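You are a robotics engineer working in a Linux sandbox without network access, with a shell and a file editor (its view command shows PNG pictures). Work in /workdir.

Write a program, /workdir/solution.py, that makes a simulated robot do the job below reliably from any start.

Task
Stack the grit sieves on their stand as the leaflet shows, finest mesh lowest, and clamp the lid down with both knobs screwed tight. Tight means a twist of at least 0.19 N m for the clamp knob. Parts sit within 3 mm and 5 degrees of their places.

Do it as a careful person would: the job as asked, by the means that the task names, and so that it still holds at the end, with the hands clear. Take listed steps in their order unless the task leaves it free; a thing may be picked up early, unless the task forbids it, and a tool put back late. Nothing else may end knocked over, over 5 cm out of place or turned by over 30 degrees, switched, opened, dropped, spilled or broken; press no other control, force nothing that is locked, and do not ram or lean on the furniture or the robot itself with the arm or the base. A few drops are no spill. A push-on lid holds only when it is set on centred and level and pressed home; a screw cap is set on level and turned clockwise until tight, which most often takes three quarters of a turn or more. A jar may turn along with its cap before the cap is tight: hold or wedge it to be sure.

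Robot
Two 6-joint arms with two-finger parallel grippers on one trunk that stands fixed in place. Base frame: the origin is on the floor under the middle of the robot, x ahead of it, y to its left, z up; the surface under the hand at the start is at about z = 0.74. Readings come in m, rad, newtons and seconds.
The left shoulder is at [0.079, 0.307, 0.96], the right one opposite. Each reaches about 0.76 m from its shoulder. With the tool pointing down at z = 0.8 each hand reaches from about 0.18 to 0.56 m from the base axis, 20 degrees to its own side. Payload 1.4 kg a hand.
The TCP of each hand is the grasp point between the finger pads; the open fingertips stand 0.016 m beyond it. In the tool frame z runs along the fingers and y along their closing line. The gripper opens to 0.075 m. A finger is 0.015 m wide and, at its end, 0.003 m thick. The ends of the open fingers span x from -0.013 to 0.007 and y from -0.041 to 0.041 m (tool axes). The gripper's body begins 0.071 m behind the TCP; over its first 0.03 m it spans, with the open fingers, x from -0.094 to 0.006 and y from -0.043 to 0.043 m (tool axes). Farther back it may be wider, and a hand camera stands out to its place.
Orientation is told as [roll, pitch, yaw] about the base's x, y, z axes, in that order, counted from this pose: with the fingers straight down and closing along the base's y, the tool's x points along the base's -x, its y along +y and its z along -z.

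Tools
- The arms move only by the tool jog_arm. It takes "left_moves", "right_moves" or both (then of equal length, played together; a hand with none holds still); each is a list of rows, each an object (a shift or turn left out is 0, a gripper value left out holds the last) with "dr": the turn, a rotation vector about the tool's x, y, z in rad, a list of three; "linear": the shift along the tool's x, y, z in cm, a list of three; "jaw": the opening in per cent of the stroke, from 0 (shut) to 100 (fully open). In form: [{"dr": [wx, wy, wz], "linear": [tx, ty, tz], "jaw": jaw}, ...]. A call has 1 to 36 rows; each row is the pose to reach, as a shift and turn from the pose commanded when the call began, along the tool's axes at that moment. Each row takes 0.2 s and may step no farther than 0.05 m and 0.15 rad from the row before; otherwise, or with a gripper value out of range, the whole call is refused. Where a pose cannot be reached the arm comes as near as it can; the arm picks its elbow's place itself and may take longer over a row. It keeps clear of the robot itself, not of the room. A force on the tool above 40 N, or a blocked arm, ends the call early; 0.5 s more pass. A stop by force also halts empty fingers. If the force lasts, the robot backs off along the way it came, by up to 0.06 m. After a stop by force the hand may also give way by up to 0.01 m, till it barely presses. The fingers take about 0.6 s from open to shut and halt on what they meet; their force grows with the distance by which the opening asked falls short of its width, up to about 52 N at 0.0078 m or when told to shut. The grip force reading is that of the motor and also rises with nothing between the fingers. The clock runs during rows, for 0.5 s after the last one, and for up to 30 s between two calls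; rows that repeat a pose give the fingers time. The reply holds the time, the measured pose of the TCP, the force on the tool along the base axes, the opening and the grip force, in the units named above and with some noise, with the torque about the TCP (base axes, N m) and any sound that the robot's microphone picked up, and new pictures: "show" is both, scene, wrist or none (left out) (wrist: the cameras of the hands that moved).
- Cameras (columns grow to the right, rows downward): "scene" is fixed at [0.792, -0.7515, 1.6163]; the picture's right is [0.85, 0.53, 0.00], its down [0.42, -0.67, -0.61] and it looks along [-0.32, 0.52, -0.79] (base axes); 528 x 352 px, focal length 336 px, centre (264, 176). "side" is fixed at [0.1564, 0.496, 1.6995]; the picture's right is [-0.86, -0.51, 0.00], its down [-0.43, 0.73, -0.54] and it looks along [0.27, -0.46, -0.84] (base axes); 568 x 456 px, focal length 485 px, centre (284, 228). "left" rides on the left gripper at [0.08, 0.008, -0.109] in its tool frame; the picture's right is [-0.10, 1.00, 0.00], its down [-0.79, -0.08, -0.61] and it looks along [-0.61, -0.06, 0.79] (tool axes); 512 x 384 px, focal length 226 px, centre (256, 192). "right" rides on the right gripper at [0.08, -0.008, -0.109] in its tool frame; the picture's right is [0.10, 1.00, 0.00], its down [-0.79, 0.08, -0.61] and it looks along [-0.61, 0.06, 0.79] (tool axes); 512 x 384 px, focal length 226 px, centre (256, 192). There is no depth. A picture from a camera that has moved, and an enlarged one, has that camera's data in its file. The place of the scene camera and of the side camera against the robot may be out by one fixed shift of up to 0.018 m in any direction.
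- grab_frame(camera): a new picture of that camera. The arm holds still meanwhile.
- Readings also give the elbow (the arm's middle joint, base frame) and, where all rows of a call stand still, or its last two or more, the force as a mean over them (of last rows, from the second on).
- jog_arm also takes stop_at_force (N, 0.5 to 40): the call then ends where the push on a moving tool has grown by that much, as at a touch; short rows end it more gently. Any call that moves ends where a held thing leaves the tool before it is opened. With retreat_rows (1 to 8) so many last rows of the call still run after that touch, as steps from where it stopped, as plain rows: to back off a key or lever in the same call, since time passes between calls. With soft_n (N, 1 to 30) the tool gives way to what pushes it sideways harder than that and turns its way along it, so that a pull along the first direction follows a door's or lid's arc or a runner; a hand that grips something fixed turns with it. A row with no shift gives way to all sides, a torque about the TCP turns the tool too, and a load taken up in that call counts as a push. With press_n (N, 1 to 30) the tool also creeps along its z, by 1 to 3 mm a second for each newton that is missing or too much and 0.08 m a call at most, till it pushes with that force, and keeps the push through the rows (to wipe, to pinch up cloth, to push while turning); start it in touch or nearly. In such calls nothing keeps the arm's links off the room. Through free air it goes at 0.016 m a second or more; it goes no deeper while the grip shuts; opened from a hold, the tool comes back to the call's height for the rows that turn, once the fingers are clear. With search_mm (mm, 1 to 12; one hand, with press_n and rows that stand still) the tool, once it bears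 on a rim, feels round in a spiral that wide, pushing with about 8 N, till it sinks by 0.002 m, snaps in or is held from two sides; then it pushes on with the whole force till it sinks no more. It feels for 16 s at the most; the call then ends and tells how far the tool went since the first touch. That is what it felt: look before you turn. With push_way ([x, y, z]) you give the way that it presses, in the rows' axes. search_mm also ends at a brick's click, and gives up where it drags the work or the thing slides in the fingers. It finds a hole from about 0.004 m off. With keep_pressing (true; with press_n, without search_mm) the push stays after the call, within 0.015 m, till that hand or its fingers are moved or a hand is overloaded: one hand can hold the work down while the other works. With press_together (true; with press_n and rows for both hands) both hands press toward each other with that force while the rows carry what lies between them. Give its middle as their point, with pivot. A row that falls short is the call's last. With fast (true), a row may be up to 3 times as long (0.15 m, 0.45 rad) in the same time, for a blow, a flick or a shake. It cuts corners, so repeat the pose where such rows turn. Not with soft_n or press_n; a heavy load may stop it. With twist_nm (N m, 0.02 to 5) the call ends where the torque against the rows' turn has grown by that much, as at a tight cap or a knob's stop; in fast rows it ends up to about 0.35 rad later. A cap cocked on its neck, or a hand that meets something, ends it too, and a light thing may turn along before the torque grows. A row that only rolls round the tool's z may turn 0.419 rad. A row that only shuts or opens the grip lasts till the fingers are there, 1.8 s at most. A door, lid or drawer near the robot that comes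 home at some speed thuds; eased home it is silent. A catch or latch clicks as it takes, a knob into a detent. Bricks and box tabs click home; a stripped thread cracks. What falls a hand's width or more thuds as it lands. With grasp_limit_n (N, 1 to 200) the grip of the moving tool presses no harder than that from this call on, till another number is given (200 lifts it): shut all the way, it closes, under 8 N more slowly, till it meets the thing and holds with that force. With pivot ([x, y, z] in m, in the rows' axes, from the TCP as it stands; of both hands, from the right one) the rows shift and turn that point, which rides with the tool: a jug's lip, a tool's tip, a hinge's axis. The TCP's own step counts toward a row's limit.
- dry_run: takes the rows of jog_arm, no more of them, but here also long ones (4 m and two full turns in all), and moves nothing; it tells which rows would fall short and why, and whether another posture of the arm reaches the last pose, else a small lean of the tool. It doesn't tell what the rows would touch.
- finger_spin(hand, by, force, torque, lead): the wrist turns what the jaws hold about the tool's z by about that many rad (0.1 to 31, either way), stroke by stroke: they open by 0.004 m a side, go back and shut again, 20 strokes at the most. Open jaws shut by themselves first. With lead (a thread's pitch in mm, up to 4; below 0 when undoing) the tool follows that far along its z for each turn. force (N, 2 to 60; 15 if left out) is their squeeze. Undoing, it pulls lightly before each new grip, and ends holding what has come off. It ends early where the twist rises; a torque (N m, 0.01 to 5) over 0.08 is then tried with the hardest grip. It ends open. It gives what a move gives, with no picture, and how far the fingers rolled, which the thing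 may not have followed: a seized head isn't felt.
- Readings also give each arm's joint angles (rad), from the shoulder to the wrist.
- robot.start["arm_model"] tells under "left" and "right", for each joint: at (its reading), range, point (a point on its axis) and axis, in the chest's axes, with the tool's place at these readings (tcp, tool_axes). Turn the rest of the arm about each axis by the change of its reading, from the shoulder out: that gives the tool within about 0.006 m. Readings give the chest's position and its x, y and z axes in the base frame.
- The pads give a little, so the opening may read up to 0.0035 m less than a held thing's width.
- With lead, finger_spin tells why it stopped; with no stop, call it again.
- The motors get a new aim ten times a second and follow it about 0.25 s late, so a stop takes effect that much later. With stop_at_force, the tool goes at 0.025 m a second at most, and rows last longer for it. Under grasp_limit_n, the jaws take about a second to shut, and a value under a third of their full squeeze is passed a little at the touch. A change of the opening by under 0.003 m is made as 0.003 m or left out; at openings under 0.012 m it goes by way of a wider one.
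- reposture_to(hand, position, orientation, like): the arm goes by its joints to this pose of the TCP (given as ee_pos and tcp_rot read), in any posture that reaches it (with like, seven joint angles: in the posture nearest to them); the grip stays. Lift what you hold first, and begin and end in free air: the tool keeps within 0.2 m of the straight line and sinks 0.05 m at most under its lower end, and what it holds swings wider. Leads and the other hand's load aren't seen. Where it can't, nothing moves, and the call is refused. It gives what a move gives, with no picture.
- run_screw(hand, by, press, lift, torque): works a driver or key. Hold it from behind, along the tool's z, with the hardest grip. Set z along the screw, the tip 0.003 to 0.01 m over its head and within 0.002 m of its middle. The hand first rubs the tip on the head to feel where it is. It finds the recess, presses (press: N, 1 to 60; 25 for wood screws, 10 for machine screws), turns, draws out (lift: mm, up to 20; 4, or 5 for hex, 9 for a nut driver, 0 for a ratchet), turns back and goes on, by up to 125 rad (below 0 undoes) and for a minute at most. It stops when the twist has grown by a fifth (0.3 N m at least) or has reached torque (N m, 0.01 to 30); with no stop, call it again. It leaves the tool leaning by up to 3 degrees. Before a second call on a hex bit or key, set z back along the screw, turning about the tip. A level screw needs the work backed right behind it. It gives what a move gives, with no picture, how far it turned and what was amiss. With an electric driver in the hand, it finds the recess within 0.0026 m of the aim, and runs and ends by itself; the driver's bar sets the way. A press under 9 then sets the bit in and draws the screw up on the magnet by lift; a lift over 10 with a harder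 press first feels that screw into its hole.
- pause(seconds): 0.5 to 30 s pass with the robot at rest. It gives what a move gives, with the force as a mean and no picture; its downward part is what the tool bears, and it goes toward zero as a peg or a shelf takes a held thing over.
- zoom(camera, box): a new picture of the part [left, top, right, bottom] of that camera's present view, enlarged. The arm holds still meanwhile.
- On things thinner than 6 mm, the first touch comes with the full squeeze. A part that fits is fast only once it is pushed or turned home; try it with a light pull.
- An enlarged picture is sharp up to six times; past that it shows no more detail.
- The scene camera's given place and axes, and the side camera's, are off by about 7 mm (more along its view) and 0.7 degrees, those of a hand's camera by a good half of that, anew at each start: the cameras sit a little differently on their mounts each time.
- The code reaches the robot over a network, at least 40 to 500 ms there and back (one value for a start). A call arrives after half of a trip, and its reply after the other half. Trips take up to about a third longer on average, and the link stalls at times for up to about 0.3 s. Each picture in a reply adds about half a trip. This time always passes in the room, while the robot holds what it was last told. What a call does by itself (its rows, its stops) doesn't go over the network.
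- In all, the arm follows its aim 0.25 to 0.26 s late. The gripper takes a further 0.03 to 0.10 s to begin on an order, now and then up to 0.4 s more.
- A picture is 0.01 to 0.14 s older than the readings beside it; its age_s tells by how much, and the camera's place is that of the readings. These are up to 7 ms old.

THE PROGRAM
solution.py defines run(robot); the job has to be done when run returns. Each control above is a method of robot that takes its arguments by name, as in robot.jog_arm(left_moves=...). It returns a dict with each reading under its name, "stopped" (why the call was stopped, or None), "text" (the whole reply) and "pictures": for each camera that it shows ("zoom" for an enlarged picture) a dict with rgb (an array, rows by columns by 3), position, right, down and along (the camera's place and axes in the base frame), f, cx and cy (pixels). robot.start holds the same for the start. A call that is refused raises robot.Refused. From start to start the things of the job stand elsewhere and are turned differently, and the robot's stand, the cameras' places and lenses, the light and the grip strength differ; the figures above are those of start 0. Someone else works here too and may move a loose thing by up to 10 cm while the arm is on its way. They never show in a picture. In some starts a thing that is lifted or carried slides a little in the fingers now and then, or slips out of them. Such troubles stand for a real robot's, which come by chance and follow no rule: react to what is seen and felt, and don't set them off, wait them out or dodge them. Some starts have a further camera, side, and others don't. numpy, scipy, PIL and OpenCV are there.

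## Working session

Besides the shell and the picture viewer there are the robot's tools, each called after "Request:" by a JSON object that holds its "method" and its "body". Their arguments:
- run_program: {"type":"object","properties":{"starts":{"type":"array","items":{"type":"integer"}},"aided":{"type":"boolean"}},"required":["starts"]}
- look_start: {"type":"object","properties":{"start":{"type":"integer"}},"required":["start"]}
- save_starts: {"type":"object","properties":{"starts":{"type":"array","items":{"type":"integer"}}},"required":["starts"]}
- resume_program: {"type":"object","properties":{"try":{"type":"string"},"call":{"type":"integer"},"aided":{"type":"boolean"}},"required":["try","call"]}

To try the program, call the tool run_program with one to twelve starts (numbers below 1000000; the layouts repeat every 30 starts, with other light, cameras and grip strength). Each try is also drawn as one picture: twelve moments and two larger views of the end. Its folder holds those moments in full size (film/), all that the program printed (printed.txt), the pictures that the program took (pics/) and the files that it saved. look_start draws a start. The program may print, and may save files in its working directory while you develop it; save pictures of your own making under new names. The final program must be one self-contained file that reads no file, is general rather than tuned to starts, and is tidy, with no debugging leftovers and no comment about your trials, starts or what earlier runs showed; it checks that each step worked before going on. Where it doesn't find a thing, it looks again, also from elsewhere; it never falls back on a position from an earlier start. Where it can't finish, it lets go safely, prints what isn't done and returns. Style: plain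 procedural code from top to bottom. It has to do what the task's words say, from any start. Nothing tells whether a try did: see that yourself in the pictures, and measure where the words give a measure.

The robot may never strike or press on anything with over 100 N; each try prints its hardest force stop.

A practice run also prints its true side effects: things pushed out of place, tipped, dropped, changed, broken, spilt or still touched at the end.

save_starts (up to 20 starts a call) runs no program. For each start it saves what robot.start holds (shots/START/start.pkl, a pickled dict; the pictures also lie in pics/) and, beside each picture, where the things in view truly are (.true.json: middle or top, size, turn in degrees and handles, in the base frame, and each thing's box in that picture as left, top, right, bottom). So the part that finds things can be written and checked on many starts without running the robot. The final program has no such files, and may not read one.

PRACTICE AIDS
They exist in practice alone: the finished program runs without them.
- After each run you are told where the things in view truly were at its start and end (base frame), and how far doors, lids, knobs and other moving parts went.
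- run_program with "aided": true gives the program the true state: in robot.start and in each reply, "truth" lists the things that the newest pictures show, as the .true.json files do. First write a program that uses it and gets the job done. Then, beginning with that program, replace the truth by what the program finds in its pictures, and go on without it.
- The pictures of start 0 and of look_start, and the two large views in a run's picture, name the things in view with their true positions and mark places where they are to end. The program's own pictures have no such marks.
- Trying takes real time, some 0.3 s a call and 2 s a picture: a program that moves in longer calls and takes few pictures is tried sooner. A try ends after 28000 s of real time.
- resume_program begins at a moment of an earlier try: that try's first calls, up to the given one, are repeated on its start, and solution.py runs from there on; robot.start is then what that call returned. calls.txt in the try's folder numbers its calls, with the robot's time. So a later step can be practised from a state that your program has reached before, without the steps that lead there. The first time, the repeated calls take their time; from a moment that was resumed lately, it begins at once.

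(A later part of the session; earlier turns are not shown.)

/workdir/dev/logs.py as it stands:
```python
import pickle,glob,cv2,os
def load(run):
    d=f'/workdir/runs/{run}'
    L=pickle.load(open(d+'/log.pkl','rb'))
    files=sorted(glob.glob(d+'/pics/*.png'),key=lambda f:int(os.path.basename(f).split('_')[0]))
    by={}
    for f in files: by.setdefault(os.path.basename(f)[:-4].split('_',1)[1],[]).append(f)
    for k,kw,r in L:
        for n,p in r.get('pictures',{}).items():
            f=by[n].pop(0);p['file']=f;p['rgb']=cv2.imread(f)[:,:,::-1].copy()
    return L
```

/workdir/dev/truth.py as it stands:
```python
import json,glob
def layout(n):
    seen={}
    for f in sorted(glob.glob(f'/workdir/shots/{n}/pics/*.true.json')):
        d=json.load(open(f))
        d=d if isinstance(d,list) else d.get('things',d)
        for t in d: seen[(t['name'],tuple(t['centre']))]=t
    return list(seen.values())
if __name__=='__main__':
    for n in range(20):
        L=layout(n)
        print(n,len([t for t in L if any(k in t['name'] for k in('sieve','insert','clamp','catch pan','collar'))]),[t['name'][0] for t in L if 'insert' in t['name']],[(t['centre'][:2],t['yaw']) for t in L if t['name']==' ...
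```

```bash
cd /workdir && ls runs/ && ls runs/011*/ | head -20 && cat runs/011*/printed.txt && grep -v '^[0-9]*   ' runs/011*/trace.txt | tail -150
```

```text
002_start0
003_start0
004_start0
005_start0
006_start0
006_start3
006_start5
006_start9
007_start1
007_start12
007_start13
007_start15
007_start16
007_start2
007_start4
007_start5
008_start12
008_start15
008_start16
008_start2
008_start4
009_start0
010_start0
011_start0
012_start0
012_start3
013_start0
013_start12
calls.txt
film
film.png
job0048.pkl
job0078.pkl
job0108.pkl
job0126.pkl
job0154.pkl
job0184.pkl
job0207.pkl
job0219.pkl
job0249.pkl
job0279.pkl
job0309.pkl
job0337.pkl
job0356.pkl
job0386.pkl
job0404.pkl
job0415.pkl
job0428.pkl
Not done: could not seat the bar
5 eye left 0.698 [-5.3 -0.037 2.7]
28 eye right 0.831 [1.4 0.104 -4.7]
48 plan pan left stops 0 ease 0.892 0.658 pitch 30.0 off [-0.007 -0.041] to [0.46 -0.091 0.756]
51 MOVED yellow insert [0.353 -0.45] [0.359 -0.468 0.737] score 0.511
57 width 2.6
61 miss [-0.9 1.7 50.2] tilt 0.512 yaw -0.57
63 miss [-1.8 1.0 13.1] tilt 0.682 yaw 0.436
65 miss [-2.5 1.7 11.3] tilt 0.79 yaw 0.508
67 miss [-2.1 1.1 10.8] tilt 0.405 yaw 0.147
69 miss [-2.2 1.2 10.9] tilt 0.427 yaw 0.146
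71 miss [-2.0 1.0 11.2] tilt 0.414 yaw 0.235
73 miss [-2.0 1.0 11.1] tilt 0.415 yaw 0.168
75 down [-0.7 1.1 0]
78 plan frame right stops 0 ease 0.831 0.85 pitch 40.0 off [-0.008 0.041] to [0.457 -0.09 0.782]
87 width 3.0
91 miss [-6.9 -1.7 25.3] tilt 0.66 yaw -0.374
93 miss [-3.7 -1.5 10.9] tilt 0.738 yaw -0.456
95 miss [-2.6 -1.8 11.6] tilt 0.62 yaw -0.443
97 miss [-2.5 -1.7 11.6] tilt 0.617 yaw -0.374
99 miss [-2.6 -1.7 11.6] tilt 0.623 yaw -0.26
101 miss [-3.2 -0.9 11.6] tilt 0.64 yaw -0.18
103 miss [-2.9 -0.7 11.4] tilt 0.648 yaw -0.211
105 down [-1.1 -0.3 0.3]
108 plan red insert right stops 0 ease 0.962 0.948 pitch 10.0 off [-0.005 0] to [0.459 -0.089 0.79]
116 width 12.9
120 miss [-0.6 1.3 44.8] tilt 0.182 yaw 0.237
122 miss [-0.6 -0.2 32.5] tilt 0.17 yaw 0.0461
123 down [-1.4 -0.2 1.6]
126 NOT SEATED
126 plan red insert right stops 0 ease 0.984 0.966 pitch 0 off [-0.003 0] to [0.459 -0.089 0.79]
133 width 12.9
137 miss [2.5 1.5 43.3] tilt 0.0908 yaw 0.173
139 miss [-0.9 -0.2 32.1] tilt 0.239 yaw 0.165
141 miss [-0.9 -0.2 31.8] tilt 0.334 yaw 0.166
143 miss [-0.9 -0.2 32.4] tilt 0.312 yaw 0.165
145 miss [-0.9 -0.3 31.9] tilt 0.345 yaw 0.165
147 miss [-0.9 -0.2 32.2] tilt 0.293 yaw 0.166
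149 miss [-0.9 -0.2 31.9] tilt 0.327 yaw 0.165
151 down [-0.7 0.3 1.6]
154 plan frame left stops 0 ease 0.893 0.883 pitch 30.0 off [-0.007 -0.041] to [0.459 -0.089 0.81]
163 width 2.6
167 miss [1.6 4.3 24.2] tilt 0.329 yaw 0.242
169 miss [-1.9 0.9 12.1] tilt 0.494 yaw 0.0511
171 miss [-1.9 0.9 12.0] tilt 0.486 yaw 0.0512
173 miss [-1.9 0.9 12.0] tilt 0.476 yaw 0.0512
175 miss [-2.6 1.6 10.4] tilt 0.62 yaw 0.0544
177 miss [-1.3 0.3 13.5] tilt 0.365 yaw 0.0697
179 miss [-1.7 0.7 12.6] tilt 0.415 yaw 0.102
181 down [-1.2 0.7 0.7]
184 plan yellow insert right stops 0 ease 0.98 0.966 pitch 5.0 off [-0.004 0] to [0.455 -0.091 0.818]
193 width 12.9
197 miss [-2.9 0.8 44.0] tilt 0.448 yaw 0.204
199 miss [-0.7 -0.2 32.5] tilt 0.119 yaw 0.0874
201 miss [-1.2 -0.6 31.9] tilt 0.186 yaw 0.0731
203 miss [-0.1 0.2 32.5] tilt 0.0171 yaw 0.106
204 down [-0.5 -0.1 0.8]
207 plan frame left stops 0 ease 0.895 0.89 pitch 30.0 off [-0.007 -0.041] to [0.455 -0.091 0.838]
210 MOVED blue insert [0.486 -0.41] [0.494 -0.431 0.737] score 0.546
216 width 2.6
219 DROPPED frame [0.351 0.007 0.907]
220 MOVED frame [0.387 0.025] [0.356 0.026 0.741] score 0.448
220 plan frame left stops 0 ease 0.894 0.89 pitch 30.0 off [-0.007 -0.041] to [0.455 -0.091 0.838]
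228 width 2.2
232 miss [-0.9 0.5 25.7] tilt 0.512 yaw 0.486
234 miss [-1.3 1.3 12.6] tilt 0.541 yaw 0.188
236 miss [-1.2 1.1 11.6] tilt 0.584 yaw 0.112
238 miss [-1.8 0.5 11.6] tilt 0.614 yaw 0.000543
240 miss [-1.9 0.6 12.3] tilt 0.635 yaw -0.0581
242 miss [-2.2 -0.2 11.9] tilt 0.621 yaw -0.101
244 miss [-2.4 -0.1 11.9] tilt 0.648 yaw -0.0368
246 down [-0.8 0.1 -0.1]
249 plan green insert right stops 0 ease 0.965 0.955 pitch 10.0 off [-0.005 0] to [0.453 -0.092 0.846]
258 width 12.9
262 miss [-3.5 -2.0 42.8] tilt 0.615 yaw 0.0395
264 miss [-1.7 -1.8 28.7] tilt 0.421 yaw 0.0525
266 miss [-1.3 -1.6 29.4] tilt 0.369 yaw 0.0868
268 miss [-1.3 -1.5 29.5] tilt 0.376 yaw 0.0867
270 miss [-1.3 -1.5 29.5] tilt 0.351 yaw 0.0859
272 miss [-1.3 -1.5 29.5] tilt 0.362 yaw 0.0858
274 miss [-0.7 -1.3 30.1] tilt 0.256 yaw 0.0899
276 down [-1.2 -0.7 1.0]
279 plan frame left stops 0 ease 0.893 0.883 pitch 30.0 off [-0.007 -0.041] to [0.453 -0.092 0.866]
288 width 2.6
292 miss [2.4 3.7 25.4] tilt 0.384 yaw 0.617
294 miss [2.6 3.5 12.3] tilt 0.596 yaw 0.434
296 miss [1.8 2.6 12.2] tilt 0.569 yaw 0.306
298 miss [1.8 2.6 12.2] tilt 0.578 yaw 0.308
300 miss [0.1 2.8 9.3] tilt 0.828 yaw 0.262
302 miss [0.1 2.8 9.3] tilt 0.84 yaw 0.262
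304 miss [0.1 2.9 9.3] tilt 0.831 yaw 0.261
306 down [1.5 1.5 -0.6]
309 NOT SEATED
309 plan frame left stops 0 ease 0.883 0.883 pitch 30.0 off [-0.007 -0.041] to [0.453 -0.092 0.866]
316 width 3.0
320 miss [-2.8 -1.4 22.7] tilt 0.443 yaw 0.641
322 miss [0.7 3.8 9.5] tilt 0.898 yaw 0.399
324 miss [1.4 3.1 10.5] tilt 0.724 yaw 0.282
326 miss [1.4 2.8 10.6] tilt 0.71 yaw 0.196
328 miss [0.8 2.2 10.6] tilt 0.736 yaw 0.135
330 miss [0.1 1.7 10.6] tilt 0.717 yaw 0.0966
332 miss [0.1 1.7 10.5] tilt 0.714 yaw 0.0965
334 down [0.9 0.4 -0.8]
337 plan blue insert right stops 0 ease 0.963 0.954 pitch 10.0 off [-0.005 0] to [0.458 -0.088 0.874]
346 width 12.9
350 miss [-0.7 -1.7 43.4] tilt 0.15 yaw 0.239
352 miss [-0.4 0.5 33.2] tilt 0.361 yaw 0.279
353 down [-0.5 0.4 0.8]
356 plan collar left stops 0 ease 0.875 0.878 pitch 35.0 off [-0.008 -0.041] to [0.458 -0.088 0.894]
365 width 2.2
369 miss [2.8 1.9 24.8] tilt 0.265 yaw 0.749
371 miss [2.4 2.2 10.4] tilt 0.485 yaw 0.267
373 miss [1.0 1.2 9.9] tilt 0.504 yaw 0.122
375 miss [1.0 1.2 9.9] tilt 0.509 yaw 0.122
377 miss [1.0 1.2 9.9] tilt 0.503 yaw 0.122
379 miss [1.0 1.2 9.9] tilt 0.494 yaw 0.122
381 miss [1.0 1.2 9.9] tilt 0.483 yaw 0.122
383 down [1.5 0.8 -0.6]
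386 NOT SEATED
386 plan collar right stops 0 ease 0.924 0.927 pitch 15.0 off [-0.005 0.041] to [0.458 -0.088 0.894]
394 width 2.6
398 miss [-1.5 -1.2 26.5] tilt 0.242 yaw 0.0362
400 miss [-0 -0.4 13.2] tilt 0.245 yaw -0.0501
401 down [-0.3 -0.7 0.4]
404 plan lid right stops 0 ease 0.858 0.859 pitch 40.0 off [-0.008 0] to [0.46 -0.088 0.93]
412 width 24.8
415 SOUND heard: thud
415 DROPPED lid [0.581 -0.26 0.966]
418 MOVED lid [0.589 -0.257] [0.596 -0.329 0.738] score 0.682
419 plan lid right stops 0 ease 0.929 0.928 pitch 20.0 off [-0.006 0] to [0.46 -0.088 0.93]
427 width 24.8
428 DROPPED lid [0.588 -0.329 0.827]
429 MOVED lid [0.594 -0.329] [0.594 -0.333 0.74] score 0.682
429 plan lid right stops 0 ease 0.928 0.928 pitch 20.0 off [-0.006 0] to [0.46 -0.088 0.93]
437 width 24.8
441 miss [-0.5 1.2 25.6] tilt 0.289 yaw 0.367
443 miss [-1.6 -0.2 11.5] tilt 0.53 yaw 0.0297
445 miss [-1.6 -0.2 11.5] tilt 0.524 yaw -0.00348
447 miss [-1.6 -0.2 11.5] tilt 0.52 yaw -0.0451
449 miss [-0.1 -1.0 12.9] tilt 0.348 yaw -0.0611
451 miss [-0.4 -1.0 11.8] tilt 0.421 yaw -0.122
453 miss [-0.9 -0.2 11.9] tilt 0.426 yaw -0.0885
455 down [-0.9 0 -0.8]
458 plan bar right stops 0 ease 0.739 0.631 pitch 40.0 off [0.012 0] to [0.458 -0.091 0.96]
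466 width 23.3
481 down [0 0.7 6.0]
483 real time 971.4 cpu 95.4
```

View /workdir/start0/pics/000_scene.png

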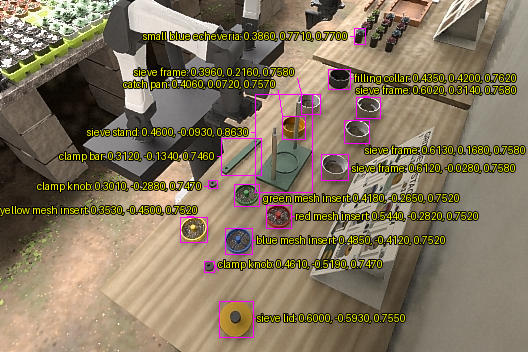

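```bash
cd /workdir && sed -n '/^458 plan/,$p' runs/011*/trace.txt | cut -c1-230; cat dev/mv.py dev/mp.py; ls runs/011*/ | tail -40 | tr '\n' ' '; ls runs/011*/pics | tail -5
```

```text
458 plan bar right stops 0 ease 0.739 0.631 pitch 40.0 off [0.012 0] to [0.458 -0.091 0.96]
459   jog r 14 0.048  err [1.2 -0.264 -0.134] F [0.6 -1.5 0.5] M [0.02 0.02 0] w 47.7 
461   see bar sc 0.85 sh 0.58 d [1.1 2.9 -0.2] tilt 0.4 sd [0.1 0.8 0.3] v0461_229.jpg
462   jog r 8 None  err [-0.064 -0.57 0.756] F [-0.2 0.1 0.3] M [-0.01 0.03 -0.02] w 47.7 
463   see bar sc 0.70 sh 0.76 d [-0.4 2.3 0.5] tilt 0.3 sd [0 0.2 0.1] v0463_230.jpg
464   jog r 1 None  err [-0.028 -0.489 -0.361] F [1.4 0 0] M [0.01 0 -0.04] w 47.7 
465   jog r 4 None {'stop_at_force': 12} err [-0.021 -0.237 1.1] F [0 0.3 -0.3] M [0.02 0.02 0.03] w 47.7 
466   jog r 4 0  err [0.179 -0.637 0.966] F [0.4 0.6 0.2] M [-0.13 -0.03 0.01] w 23.3 
466 width 23.3
467   jog r 9 None  err [-1.4 -1.6 -1.5] F [-0.1 0.2 -3.1] M [0.02 0 0.02] w 23.3 
468   see bar sc 0.67 sh 0.71 d [-0.1 0.6 -0.6] tilt 1.6 sd [0.1 0.1 0.1] v0468_231.jpg
469   jog r 15 None  err [-0.453 -1.5 -0.417] F [0.8 -0.1 -1.6] M [0.04 0 -0.02] w 23.3 
470   see bar sc 0.72 sh 0.71 d [0 0.6 0.1] tilt 0.8 sd [0.1 0.1 0.1] v0470_232.jpg
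470   see stand none v0470_233.jpg
471   jog r 2 None  err [-0.077 -1.2 -0.273] F [-0.6 -0.7 -1.7] M [0 -0.01 0.03] w 23.3 
472   jog r 3 None  err [-0.146 -1.0 -0.463] F [-1.4 0.2 -2.9] M [0.02 -0.03 -0.02] w 23.3 
473   see bar sc 0.73 sh 0.70 d [0 -0 -0] tilt 0.3 sd [0.1 0.1 0.1] v0473_234.jpg
473   see stand none v0473_235.jpg
474   jog r 2 None  err [-0.325 -0.786 -0.236] F [-0.8 -0.3 -2.0] M [0.04 0 -0.02] w 23.3 
475   jog r 3 None  err [0.135 -1.8 -0.365] F [-0.6 -0.4 0] M [0.02 0 -0.01] w 23.3 
476   see bar sc 0.71 sh 0.70 d [0 0 0] tilt 0.5 sd [0.1 0.1 0.1] v0476_236.jpg
476   see stand none v0476_237.jpg
477   jog r 2 None  err [-0.445 -0.983 -0.297] F [-1.1 -0.6 -1.1] M [0.01 -0.01 -0.02] w 23.3 
478   jog r 18 None  err [0.295 -1.4 0.31] F [-1.9 -0.2 -0.9] M [0.02 -0.01 -0.04] w 22.9 
479   see bar sc 0.38 sh 0.69 d [-0.3 -1.0 1.3] tilt 0.7 sd [0.1 0.2 0.1] v0479_238.jpg
479   see bar sc 0.38 sh 0.66 d [-0.2 -2.3 1.9] tilt 0.4 sd [0.1 0.1 0.1] v0479_239.jpg
479   see bar sc 0.48 sh 0.66 d [0.1 0.3 -2.1] tilt 4.4 sd [0 0.3 0.2] v0479_240.jpg
479   see bar sc 0.39 sh 0.59 d [3.0 0.5 14.9] tilt 9.0 sd [0.3 0.2 0.1] v0479_241.jpg
479   see bar sc 0.36 sh 0.61 d [1.1 -0.4 -5.8] tilt 13.6 sd [0.1 0.5 0.3] v0479_242.jpg
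479   see bar sc 0.50 sh 0.78 d [0.1 7.0 -1.3] tilt 18.6 sd [10.0 0.9 2.7] v0479_243.jpg
480   jog r 7 None {'stop_at_force': 12} err [-0.247 1.6 3.6] F [0.5 1.6 2.1] M [-0.41 0.04 -0.04] w 22.9 
481   jog r 7 None {'stop_at_force': 10} err [-0.132 1.7 7.0] F [-3.2 2.0 8.2] M [-1.3 -0.03 -0.21] w 22.9 
481 down [0 0.7 6.0]
482   jog r 8 None  err [-1.2 -0.555 -2.8] F [0.1 0 -1.5] M [0 -0.01 -0.03] w 22.9 
483   jog r 26 None  err [0.497 -0.551 -0.814] F [-0.1 0 -2.1] M [-0.02 -0.02 0.02] w 22.9 
483 real time 971.4 cpu 95.4
import sys,glob,cv2,numpy as np
"""python mv.py run first last [cols] [scale] : montage of traced views"""
run,a,b=sys.argv[1],int(sys.argv[2]),int(sys.argv[3]);nc=int(sys.argv[4]) if len(sys.argv)>4 else 3;k=float(sys.argv[5]) if len(sys.argv)>5 else 1
fs=[f for f in sorted(glob.glob(f'/workdir/runs/{run}*/v*.jpg'),key=lambda f:int(f[:-4].split('_')[-1])) if a<=int(f.split('/v')[-1][:4])<=b]
ims=[]
for f in fs:
    im=cv2.resize(cv2.imread(f),(int(512*k),int(384*k)),interpolation=cv2.INTER_AREA if k<1 else cv2.INTER_CUBIC);cv2.putText(im,f.split('/')[-1][1:-4],(3,14),0,.5,(0,255,255),1);ims.append(im)
while len(ims)%nc: ims.append(ims[0]*0)
cv2.imwrite('/tmp/m.png',np.vstack([np.hstack(ims[i:i+nc]) for i in range(0,len(ims),nc)]))
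import sys,glob,cv2,os,numpy as np
"""python mp.py run first last cols scale : montage of the raw pictures"""
run,a,b,nc,k=sys.argv[1],int(sys.argv[2]),int(sys.argv[3]),int(sys.argv[4]),float(sys.argv[5])
fs=sorted(glob.glob(f'/workdir/runs/{run}*/pics/*.png'),key=lambda f:int(os.path.basename(f).split('_')[0]))
fs=[f for f in fs if 'zoom' in f][a:b]
ims=[]
for f in fs:
    im=cv2.resize(cv2.imread(f),(int(512*k),int(384*k)),interpolation=cv2.INTER_AREA);cv2.putText(im,os.path.basename(f)[:-4],(3,14),0,.45,(0,255,255),1);ims.append(im)
while len(ims)%nc: ims.append(ims[0]*0)
cv2.imwrite('/tmp/m.png',np.vstack([np.hstack(ims[i:i+nc]) for i in range(0,len(ims),nc)]))
v0400_204.jpg v0404_205.jpg v0407_206.jpg v0409_207.jpg v0414_208.jpg v0422_209.jpg v0424_210.jpg v0432_211.jpg v0434_212.jpg v0439_213.jpg v0441_214.jpg v0441_215.jpg v0443_216.jpg v0443_217.jpg v0445_218.jpg v0445_219.jpg v0447_220.jpg v0447_221.jpg v0449_222.jpg v0449_223.jpg v0451_224.jpg v0451_225.jpg v0453_226.jpg v0453_227.jpg v0458_228.jpg v0461_229.jpg v0463_230.jpg v0468_231.jpg v0470_232.jpg v0470_233.jpg v0473_234.jpg v0473_235.jpg v0476_236.jpg v0476_237.jpg v0479_238.jpg v0479_239.jpg v0479_240.jpg v0479_241.jpg v0479_242.jpg v0479_243.jpg 525_zoom.png
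528_zoom.json
528_zoom.png
531_zoom.json
531_zoom.png
```

View /workdir/runs/011_start0/film.png

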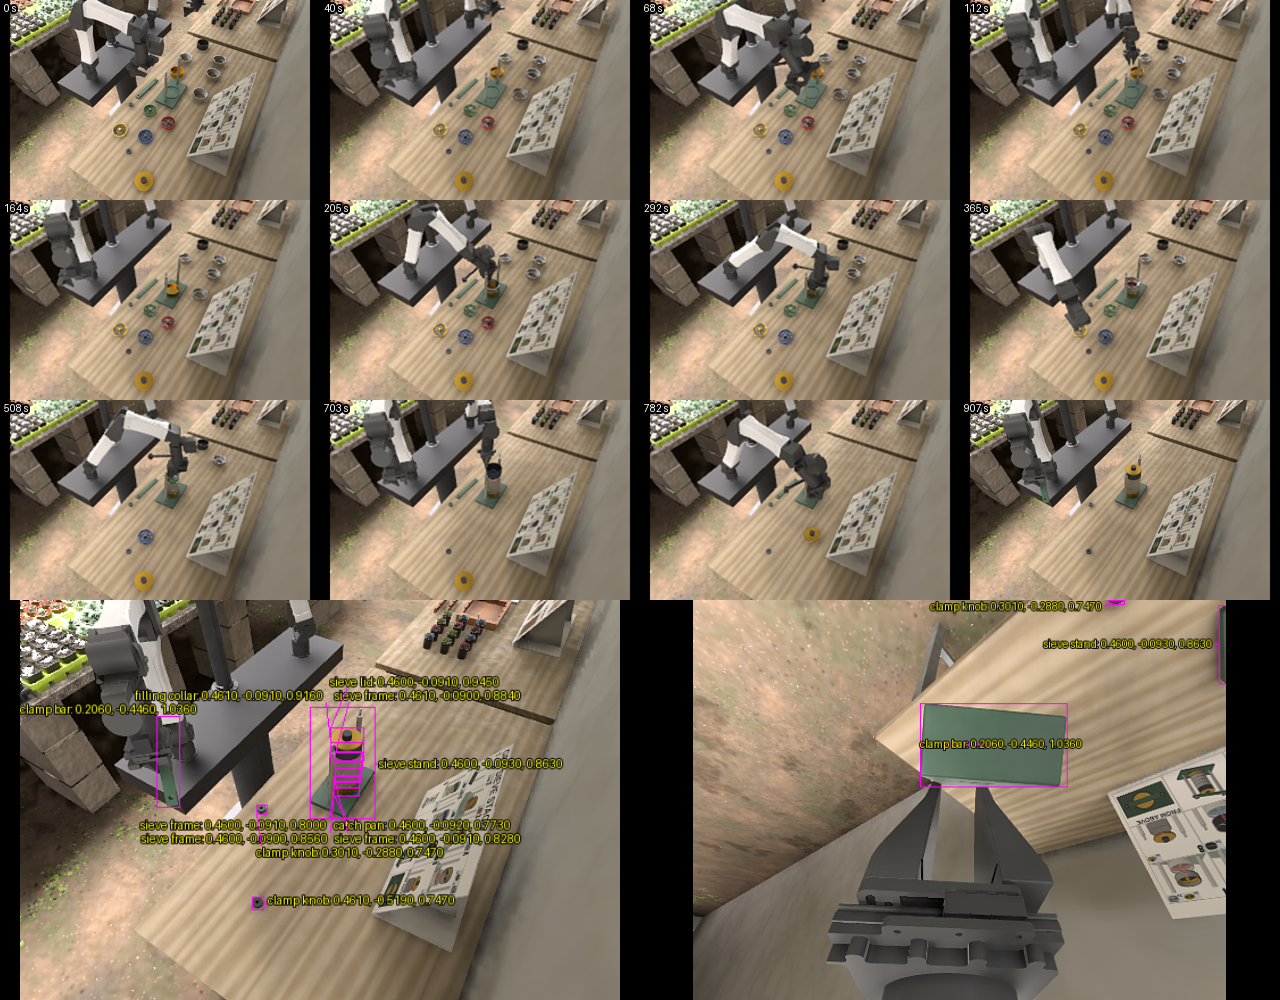

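```bash
cd /workdir/dev && python mv.py 011 461 479 4 0.75
```

```text
(no output)
```

View /tmp/m.png

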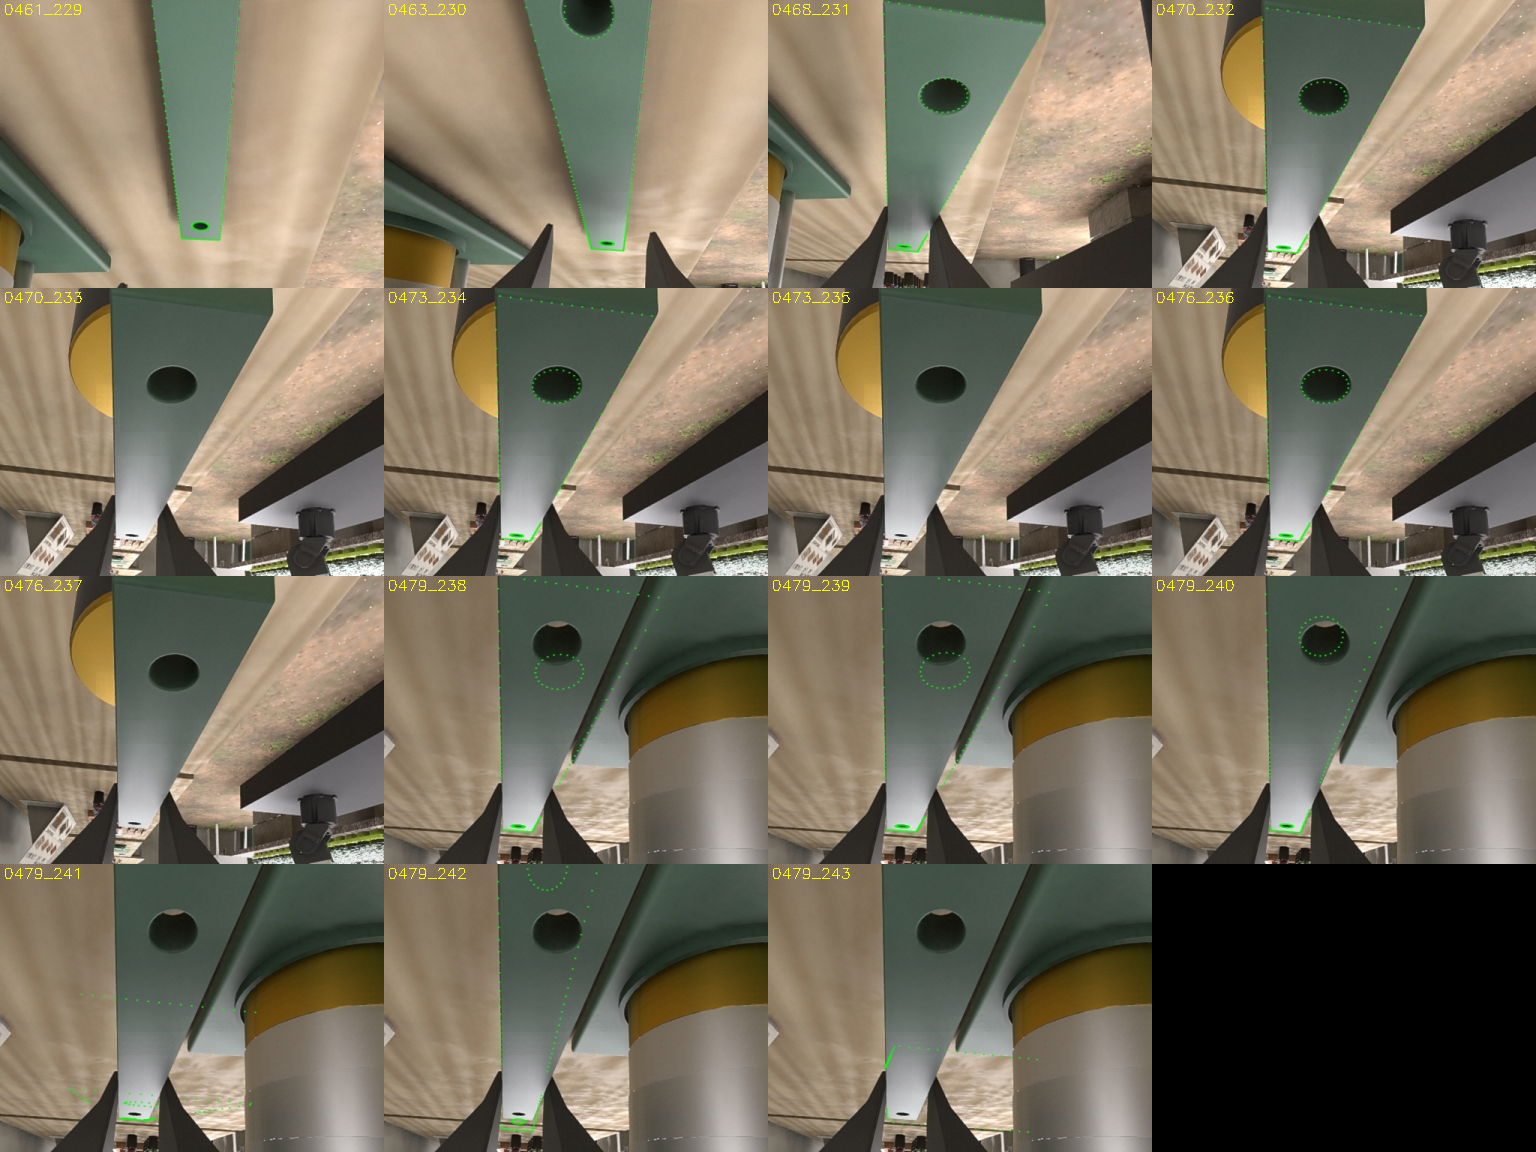

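```bash
cd /workdir/dev && cat lib.py t1.py p1.py; ls; head -5 ../runs/011*/calls.txt; sed -n 478,484p ../runs/011*/calls.txt | cut -c1-200; grep -n 'see' ../runs/011*/trace.txt | awk '{print $1,$3,$4,$5,$6,$7,$8,$9,$10,$11,$12,$13,$14,$15}' | sed -n 1,60p
```

```text
import sys,pickle,glob,os,time
sys.path.insert(0,'/workdir/dev')
for _f in sorted(glob.glob('/workdir/dev/src/*.py')):
    exec(compile(open(_f).read(),_f,'exec'))
from logs import load
from truth import layout
np.set_printoptions(precision=4,suppress=True,linewidth=170)
NAME={'sieve stand':'stand','catch pan':'pan','sieve frame':'frame','filling collar':'collar','sieve lid':'lid','clamp bar':'bar','clamp knob':'knob'}
for c in ('red','yellow','green','blue'): NAME[c+' mesh insert']=c+' insert'
def truth_parts(tr):
    return [(NAME[t['name']],upright(*t['centre'][:2],t['foot_top_z'][0],np.radians(t['yaw']))) for t in tr if t['name'] in NAME]
def overlay(view,items,k=1,mask=True):
    im=cv2.resize(view.rgb[:,:,::-1].astype(np.uint8),None,fx=k,fy=k,interpolation=cv2.INTER_CUBIC)
    if mask:
        cs,_=cv2.findContours(cv2.resize((view.free<.5).astype(np.uint8),None,fx=k,fy=k),cv2.RETR_LIST,cv2.CHAIN_APPROX_NONE)
        cv2.drawContours(im,cs,-1,(255,0,255),1)
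    for shape,T,col,*cov in items:
        uv=pixels(view,seen_edges(view,shape,T,cov[0] if cov else ())[0])
        for a in (uv+.5)*k-.5: cv2.circle(im,tuple(np.round(a*16).astype(int)),10,col,-1,cv2.LINE_AA,4)
    return im
def grid_save(ims,nc,path='/tmp/m.png'):
    ims=list(ims)
    while len(ims)%nc: ims.append(ims[0]*0)
    cv2.imwrite(path,np.vstack([np.hstack(ims[i:i+nc]) for i in range(0,len(ims),nc)]))
from lib import *
ROUND=['pan']+['frame']*4+[c+' insert' for c in('red','yellow','green','blue')]+['collar','lid','knob','knob']
for n in map(int,sys.argv[1:]):
    L=load(f'008_start{n}');parts=truth_parts(layout(n));last=None
    job=Record(arms=[new_arm(L[0][2],'left',-1.),new_arm(L[0][2],'right',1.)],sightings=[]);A={a.hand:a for a in job.arms}
    views=[];t0=time.time()
    for k,kw,r in L[1:]:
        if k=='jog_arm':
            last=r
            for a in job.arms:
                q=joints(a.side,inv(mount(a.side))@read_pose(r,a.hand));a.play=np.clip(a.play-(q[0]-a.q[0]),-PLAY,PLAY);a.q=q
        if k=='zoom':
            a=A[kw['camera']];v=make_view(r['pictures']['zoom']);v.arm,v.q,v.play=a,a.q,a.play
            if kw['box'][0]==156:
                if last[a.hand+'_grip_width']>.07: a.eye=inv(locate(v,OPEN_FINGERS,inv(a.eye),.003,.008,.006).T)
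            else: views.append(v)
    for v in views:
        hide_gripper(v,inv(v.arm.eye),.075)
        v.found=find_round(v,camera_of(v),sorted(set(ROUND)))
        for name,f in v.found: add_sighting(job,v,name,f)
    t1=time.time()
    gather(job,ROUND,.06);calibrate(job,(60,30,15,8,4))
    spots=gather(job,ROUND,.015);calibrate(job)
    t2=time.time()
    for name in('stand','bar','leaflet'):
        T=find_flat(views,[camera_of(v) for v in views],name)
        if T is None: print('no',name);continue
        sp=new_spot(name,T);spots.append(sp);sc=[]
        for v in views:
            f=locate(v,SHAPES[name],inv(camera_of(v))@T,.004,.004,.025)
            if f and f.share>.35:
                sc.append(round(f.score,2));v.found.append((name,f))
                if f.score>.3: add_sighting(job,v,name,f,sp)
        print(name,T[:2,3],round(np.degrees(yaw_of(T))),np.array(sc))
    calibrate(job)
    print(n,'time',round(t1-t0),round(t2-t1),round(time.time()-t2),'sightings',len(job.sightings),'unused',[(s.name,round(s.score,2),(camera_of(s)@s.T)[:3,3].round(3)) for s in job.sightings if not s.spot])
    P=np.array([sp.T[:2,3] for sp in spots if sp.name!='leaflet']);Q=np.array([min((T[:2,3] for nm,T in parts if nm==sp.name),key=lambda p:np.linalg.norm(p-sp.T[:2,3])) for sp in spots if sp.name!='leaflet'])
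    a,b=P-P.mean(0),Q-Q.mean(0);th=np.arctan2((a[:,0]*b[:,1]-a[:,1]*b[:,0]).sum(),(a*b).sum());res=a@rot(2,th)[:2,:2].T-b
    print('  spots',len(spots),'shift',(P-Q).mean(0)*1000,'yaw',np.degrees(th).round(2),'res',(np.linalg.norm(res,axis=1)*1000).round(1),'count',[sum(s.spot is sp for s in job.sightings) for sp in spots],'leaf',spots[-1].T[:2,3],np.degrees(yaw_of(spots[-1].T)).round(1))
    grid_save([cv2.resize(overlay(v,[(shape_of(nm),f.T,(0,255,0)) for nm,f in v.found]),None,fx=.6,fy=.6,interpolation=cv2.INTER_AREA) for v in views],6,f'/tmp/s{n}.png')
from lib import *
import lib,json,re
VERB=len(sys.argv)>2
def trace(*a):
    if VERB: print('   ',*[np.round(x,3) if isinstance(x,(float,np.ndarray,np.floating)) else x for x in a])
lib.trace=trace
SEATS=[('pan',.016)]+[x for k,c in enumerate(('red','yellow','green','blue')) for x in (('frame',.042+.028*k),(c+' insert',.05+.028*k))]+[('collar',.154),('lid',.19),('bar',.22),('knob',.232),('knob',.232)]
def make_job(n):
    st=pickle.load(open(f'/workdir/shots/{n}/start.pkl','rb'))
    job=Record(arms=[new_arm(st,'left',-1.),new_arm(st,'right',1.)],sightings=[])
    tr=layout(n);job.things=[new_spot(nm,T) for nm,T in truth_parts(tr)]
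    job.stand=[t for t in job.things if t.name=='stand'][0]
    job.area=cv2.convexHull(np.float32([t.T[:2,3] for t in job.things]))
    ys=job.area[:,0,1];job.sides=[block(.6,ys.max()+.64,TABLE+.14,0,(.4,.5)),block(.6,ys.min()-.64,TABLE+.14,0,(.4,.5))]
    known={2:(.826,-.124,1),12:(.785,.195,-4),4:(.77,-.405,9),15:(.823,-.012,2),16:(.785,-.005,3)}
    lf=[(*t['centre'][:2],t['yaw']+90) for t in tr if t['name']=='leaflet']
    if lf: x,y,a=lf[0]
    elif n in known: x,y,a=known[n]
    else:
        x,y,a=job.stand.T[0,3]+.23,job.stand.T[1,3],0
        while any(abs(t.T[1,3]-y)<.24 and t.T[0,3]+shape_of(t.name).radius>x-.1 for t in job.things): x+=.01
    job.things.append(new_spot('leaflet',upright(x,y,TABLE,np.radians(a))))
    return job
def park_pose(arm): return from_polar(arm,np.array([-arm.side*np.pi/4,.22,.08,0,0,.26]))
if __name__=='__main__':
  for n in eval(sys.argv[1]):
    job=make_job(n);t0=time.time();line=f'{n:2d}';worst=1;moves=0;rows=0;kn=0
    def go(arm,T,what):
        global line,rows
        w=free_way(job,arm,T)
        if w is None: line+=f' NOWAY({what})'
        else: rows+=len(w)
        arm.q=motor_angles(arm,T)
    for a in job.arms: a.q=motor_angles(a,park_pose(a))
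    cur=None
    for name,z in SEATS:
        dx=0
        if name=='knob': dx=(-POST,POST)[kn];kn+=1
        goal=job.stand.T@upright(dx,0,z)
        th=min([t for t in job.things if t.name==name and on_table(t.T)],key=lambda t:np.linalg.norm(t.T[:2,3]-goal[:2,3]))
        line+=' '+name[:2]+':'
        for k in range(4):
            m=next_move(job,th,goal,0)
            if m is None: line+='NONE';break
            arm=m.arm;moves+=1
            if cur is not None and cur is not arm: go(cur,park_pose(cur),'park')
            cur=arm;arm.width=grip_of(name).opening
            go(arm,shifted(m.tool,UP*rise_at(name,th.T)),'pick')
            arm.part,arm.hold,arm.width=th,m.hold,grip_of(name).width
            e,tools=rate(job,arm,th,m.place,m.hold[None]);worst=min(worst,e.max())
            go(arm,shifted(tools[0,e.argmax()],UP*rise_at(name,m.place)),'place')
            arm.part=None;th.T=m.place
            line+=arm.hand[0].upper()+'%d'%round(np.degrees(np.arccos(-m.hold[2,2])))
            if m.place is goal: break
        th.T=goal
    print(line,'| moves',moves,'rows',rows,'worst %.2f'%worst,'t',round(time.time()-t0),flush=True)
a1.py
a2.py
a3.py
a4.py
base0.py
build.py
c1.py
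devlog.py
e1.py
e2.py
e3.py
e4.py
e5.py
f1.py
f2.py
g1.py
g2.py
g3.py
geo.py
kin.py
lib.py
logs.py
mask.py
mont.py
mp.py
mv.py
p1.py
p2.py
p3.py
plan.py
shapes.py
src
t1.py
t2.py
t3.py
t4.py
t5.py
t6.py
track.py
truth.py
x1.py
x2.py
x3.py
x4.py
1 1.9 s jog_arm
2 4.1 s jog_arm
3 8.2 s jog_arm
4 10.7 s jog_arm
5 11.1 s zoom
478 890.4 s jog_arm
479 890.8 s zoom
480 895.5 s jog_arm
481 897.8 s jog_arm
482 900.3 s jog_arm
483 906.5 s jog_arm
25:52 pan sc 0.69 sh 1.00 d [-0.7 1.3 1.6] tilt 0.1 sd [0.1
27:54 pan sc 0.70 sh 0.95 d [-1.4 -0 1.8] tilt 0.0 sd [0.1
33:59 pan sc 0.68 sh 0.78 d [-1.6 0.9 -0.3] tilt 0.1 sd [0.1
35:61 pan sc 0.65 sh 0.77 d [-0.1 0 -0] tilt 0.5 sd [0.1
36:61 stand sc 0.56 sh 0.41 d [-1.9 -0.1 1.7] tilt 0.3 sd [0.1
39:63 pan sc 0.70 sh 0.77 d [-0.1 0 -0] tilt 0.7 sd [0.1
40:63 stand sc 0.42 sh 0.30 d [-2.6 0.4 0.9] tilt 0.2 sd [0.1
43:65 pan sc 0.69 sh 0.77 d [-0 -0 -0] tilt 0.8 sd [0.1
44:65 stand sc 0.42 sh 0.29 d [-2.4 0.6 1.0] tilt 0.3 sd [0.1
47:67 pan sc 0.70 sh 0.78 d [0 -0 -0] tilt 0.4 sd [0.1
48:67 stand sc 0.42 sh 0.30 d [-2.3 0.3 1.2] tilt 0.2 sd [0.1
51:69 pan sc 0.70 sh 0.78 d [-0.1 0 0] tilt 0.4 sd [0.1
52:69 stand sc 0.43 sh 0.29 d [-2.3 0.2 1.2] tilt 0.2 sd [0.1
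55:71 pan sc 0.71 sh 0.78 d [0 -0 -0] tilt 0.4 sd [0.1
56:71 stand sc 0.42 sh 0.30 d [-2.2 0.4 1.2] tilt 0.3 sd [0.1
59:73 pan sc 0.70 sh 0.78 d [0 -0 -0] tilt 0.4 sd [0.1
60:73 stand sc 0.42 sh 0.30 d [-2.2 0.3 1.2] tilt 0.2 sd [0.1
67:78 pan sc 0.71 sh 0.90 d [-0.7 0.7 0.2] tilt 0.2 sd [0.1
71:82 frame sc 0.58 sh 0.95 d [-1.0 -1.5 2.1] tilt 0.2 sd [0.1
73:84 frame sc 0.58 sh 0.98 d [-1.4 -0.9 1.5] tilt 0.2 sd [0.1
79:89 frame sc 0.58 sh 0.82 d [-1.3 -3.1 -0.2] tilt 0.5 sd [0.1
81:91 frame sc 0.58 sh 0.82 d [-0.1 -0 0] tilt 0.7 sd [0.1
82:91 pan sc 0.68 sh 0.46 d [2.5 0.1 0.7] tilt 0.0 sd [0.1
85:93 frame sc 0.61 sh 0.83 d [-0 -0 0] tilt 0.7 sd [0.1
86:93 pan sc 0.73 sh 0.32 d [2.7 -0.4 0.9] tilt 0.2 sd [0.1
89:95 frame sc 0.58 sh 0.83 d [0.1 0 -0] tilt 0.6 sd [0.1
90:95 pan sc 0.71 sh 0.35 d [2.6 -0.2 1.1] tilt 0.1 sd [0.1
93:97 frame sc 0.59 sh 0.83 d [0 0 -0] tilt 0.6 sd [0.1
94:97 pan sc 0.72 sh 0.33 d [2.1 0.4 1.1] tilt 0.1 sd [0.1
97:99 frame sc 0.59 sh 0.82 d [-0 0 0] tilt 0.6 sd [0.1
98:99 pan sc 0.72 sh 0.33 d [1.7 1.5 1.2] tilt 0.1 sd [0.1
101:101 frame sc 0.59 sh 0.82 d [-0.1 -0 0] tilt 0.6 sd [0.1
102:101 pan sc 0.71 sh 0.33 d [1.8 1.5 1.0] tilt 0.0 sd [0.1
105:103 frame sc 0.59 sh 0.82 d [-0 -0 0] tilt 0.6 sd [0.1
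106:103 pan sc 0.72 sh 0.34 d [2.0 1.1 0.8] tilt 0.0 sd [0.1
113:108 frame sc 0.54 sh 0.90 d [-0.4 -0 1.1] tilt 0.1 sd [0.1
116:111 red insert sc 0.67 sh 1.00 d [-0.1 1.0 -0] tilt 0.1 sd
118:113 red insert sc 0.63 sh 0.90 d [0.2 -0.1 0.1] tilt 0.0 sd
124:118 red insert sc 0.60 sh 0.76 d [-0.1 -0 -0.6] tilt 0.1 sd
126:120 red insert sc 0.62 sh 0.75 d [-0.2 -0.1 0.1] tilt 0.2 sd
127:120 frame sc 0.41 sh 0.56 d [-0.4 -2.0 -1.5] tilt 0.3 sd [0.1
130:122 red insert sc 0.63 sh 0.75 d [-0 -0 0.1] tilt 0.2 sd
131:122 frame sc 0.51 sh 0.38 d [-0.4 -2.5 -1.2] tilt 0.3 sd [0.1
137:126 red insert sc 0.53 sh 0.45 d [-2.0 0.5 3.1] tilt 1.2 sd
141:128 red insert sc 0.42 sh 0.62 d [-0.8 0.1 -1.1] tilt 0.8 sd
143:130 red insert sc 0.42 sh 0.57 d [-1.0 0.5 -1.1] tilt 1.0 sd
149:135 red insert sc 0.63 sh 0.72 d [1.4 0.2 -0.4] tilt 0.3 sd
151:137 red insert sc 0.62 sh 0.72 d [0 -0 0] tilt 0.1 sd
152:137 frame sc 0.48 sh 0.66 d [-2.7 -1.2 -1.3] tilt 0.3 sd [0.1
155:139 red insert sc 0.64 sh 0.72 d [-0 -0 0] tilt 0.2 sd
156:139 frame sc 0.54 sh 0.42 d [-2.7 -1.3 -1.4] tilt 0.3 sd [0.1
159:141 red insert sc 0.63 sh 0.72 d [-0 -0 0] tilt 0.3 sd
160:141 frame sc 0.54 sh 0.42 d [-2.8 -1.3 -1.1] tilt 0.2 sd [0.1
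163:143 red insert sc 0.64 sh 0.72 d [0 0 0] tilt 0.3 sd
164:143 frame sc 0.53 sh 0.40 d [-2.7 -1.3 -1.6] tilt 0.4 sd [0.1
167:145 red insert sc 0.64 sh 0.72 d [-0 -0 0] tilt 0.3 sd
168:145 frame sc 0.54 sh 0.41 d [-2.8 -1.2 -1.2] tilt 0.3 sd [0.1
171:147 red insert sc 0.64 sh 0.72 d [0 0 -0] tilt 0.3 sd
172:147 frame sc 0.54 sh 0.43 d [-2.7 -1.3 -1.4] tilt 0.3 sd [0.1
175:149 red insert sc 0.64 sh 0.72 d [-0 -0 0] tilt 0.3 sd
```

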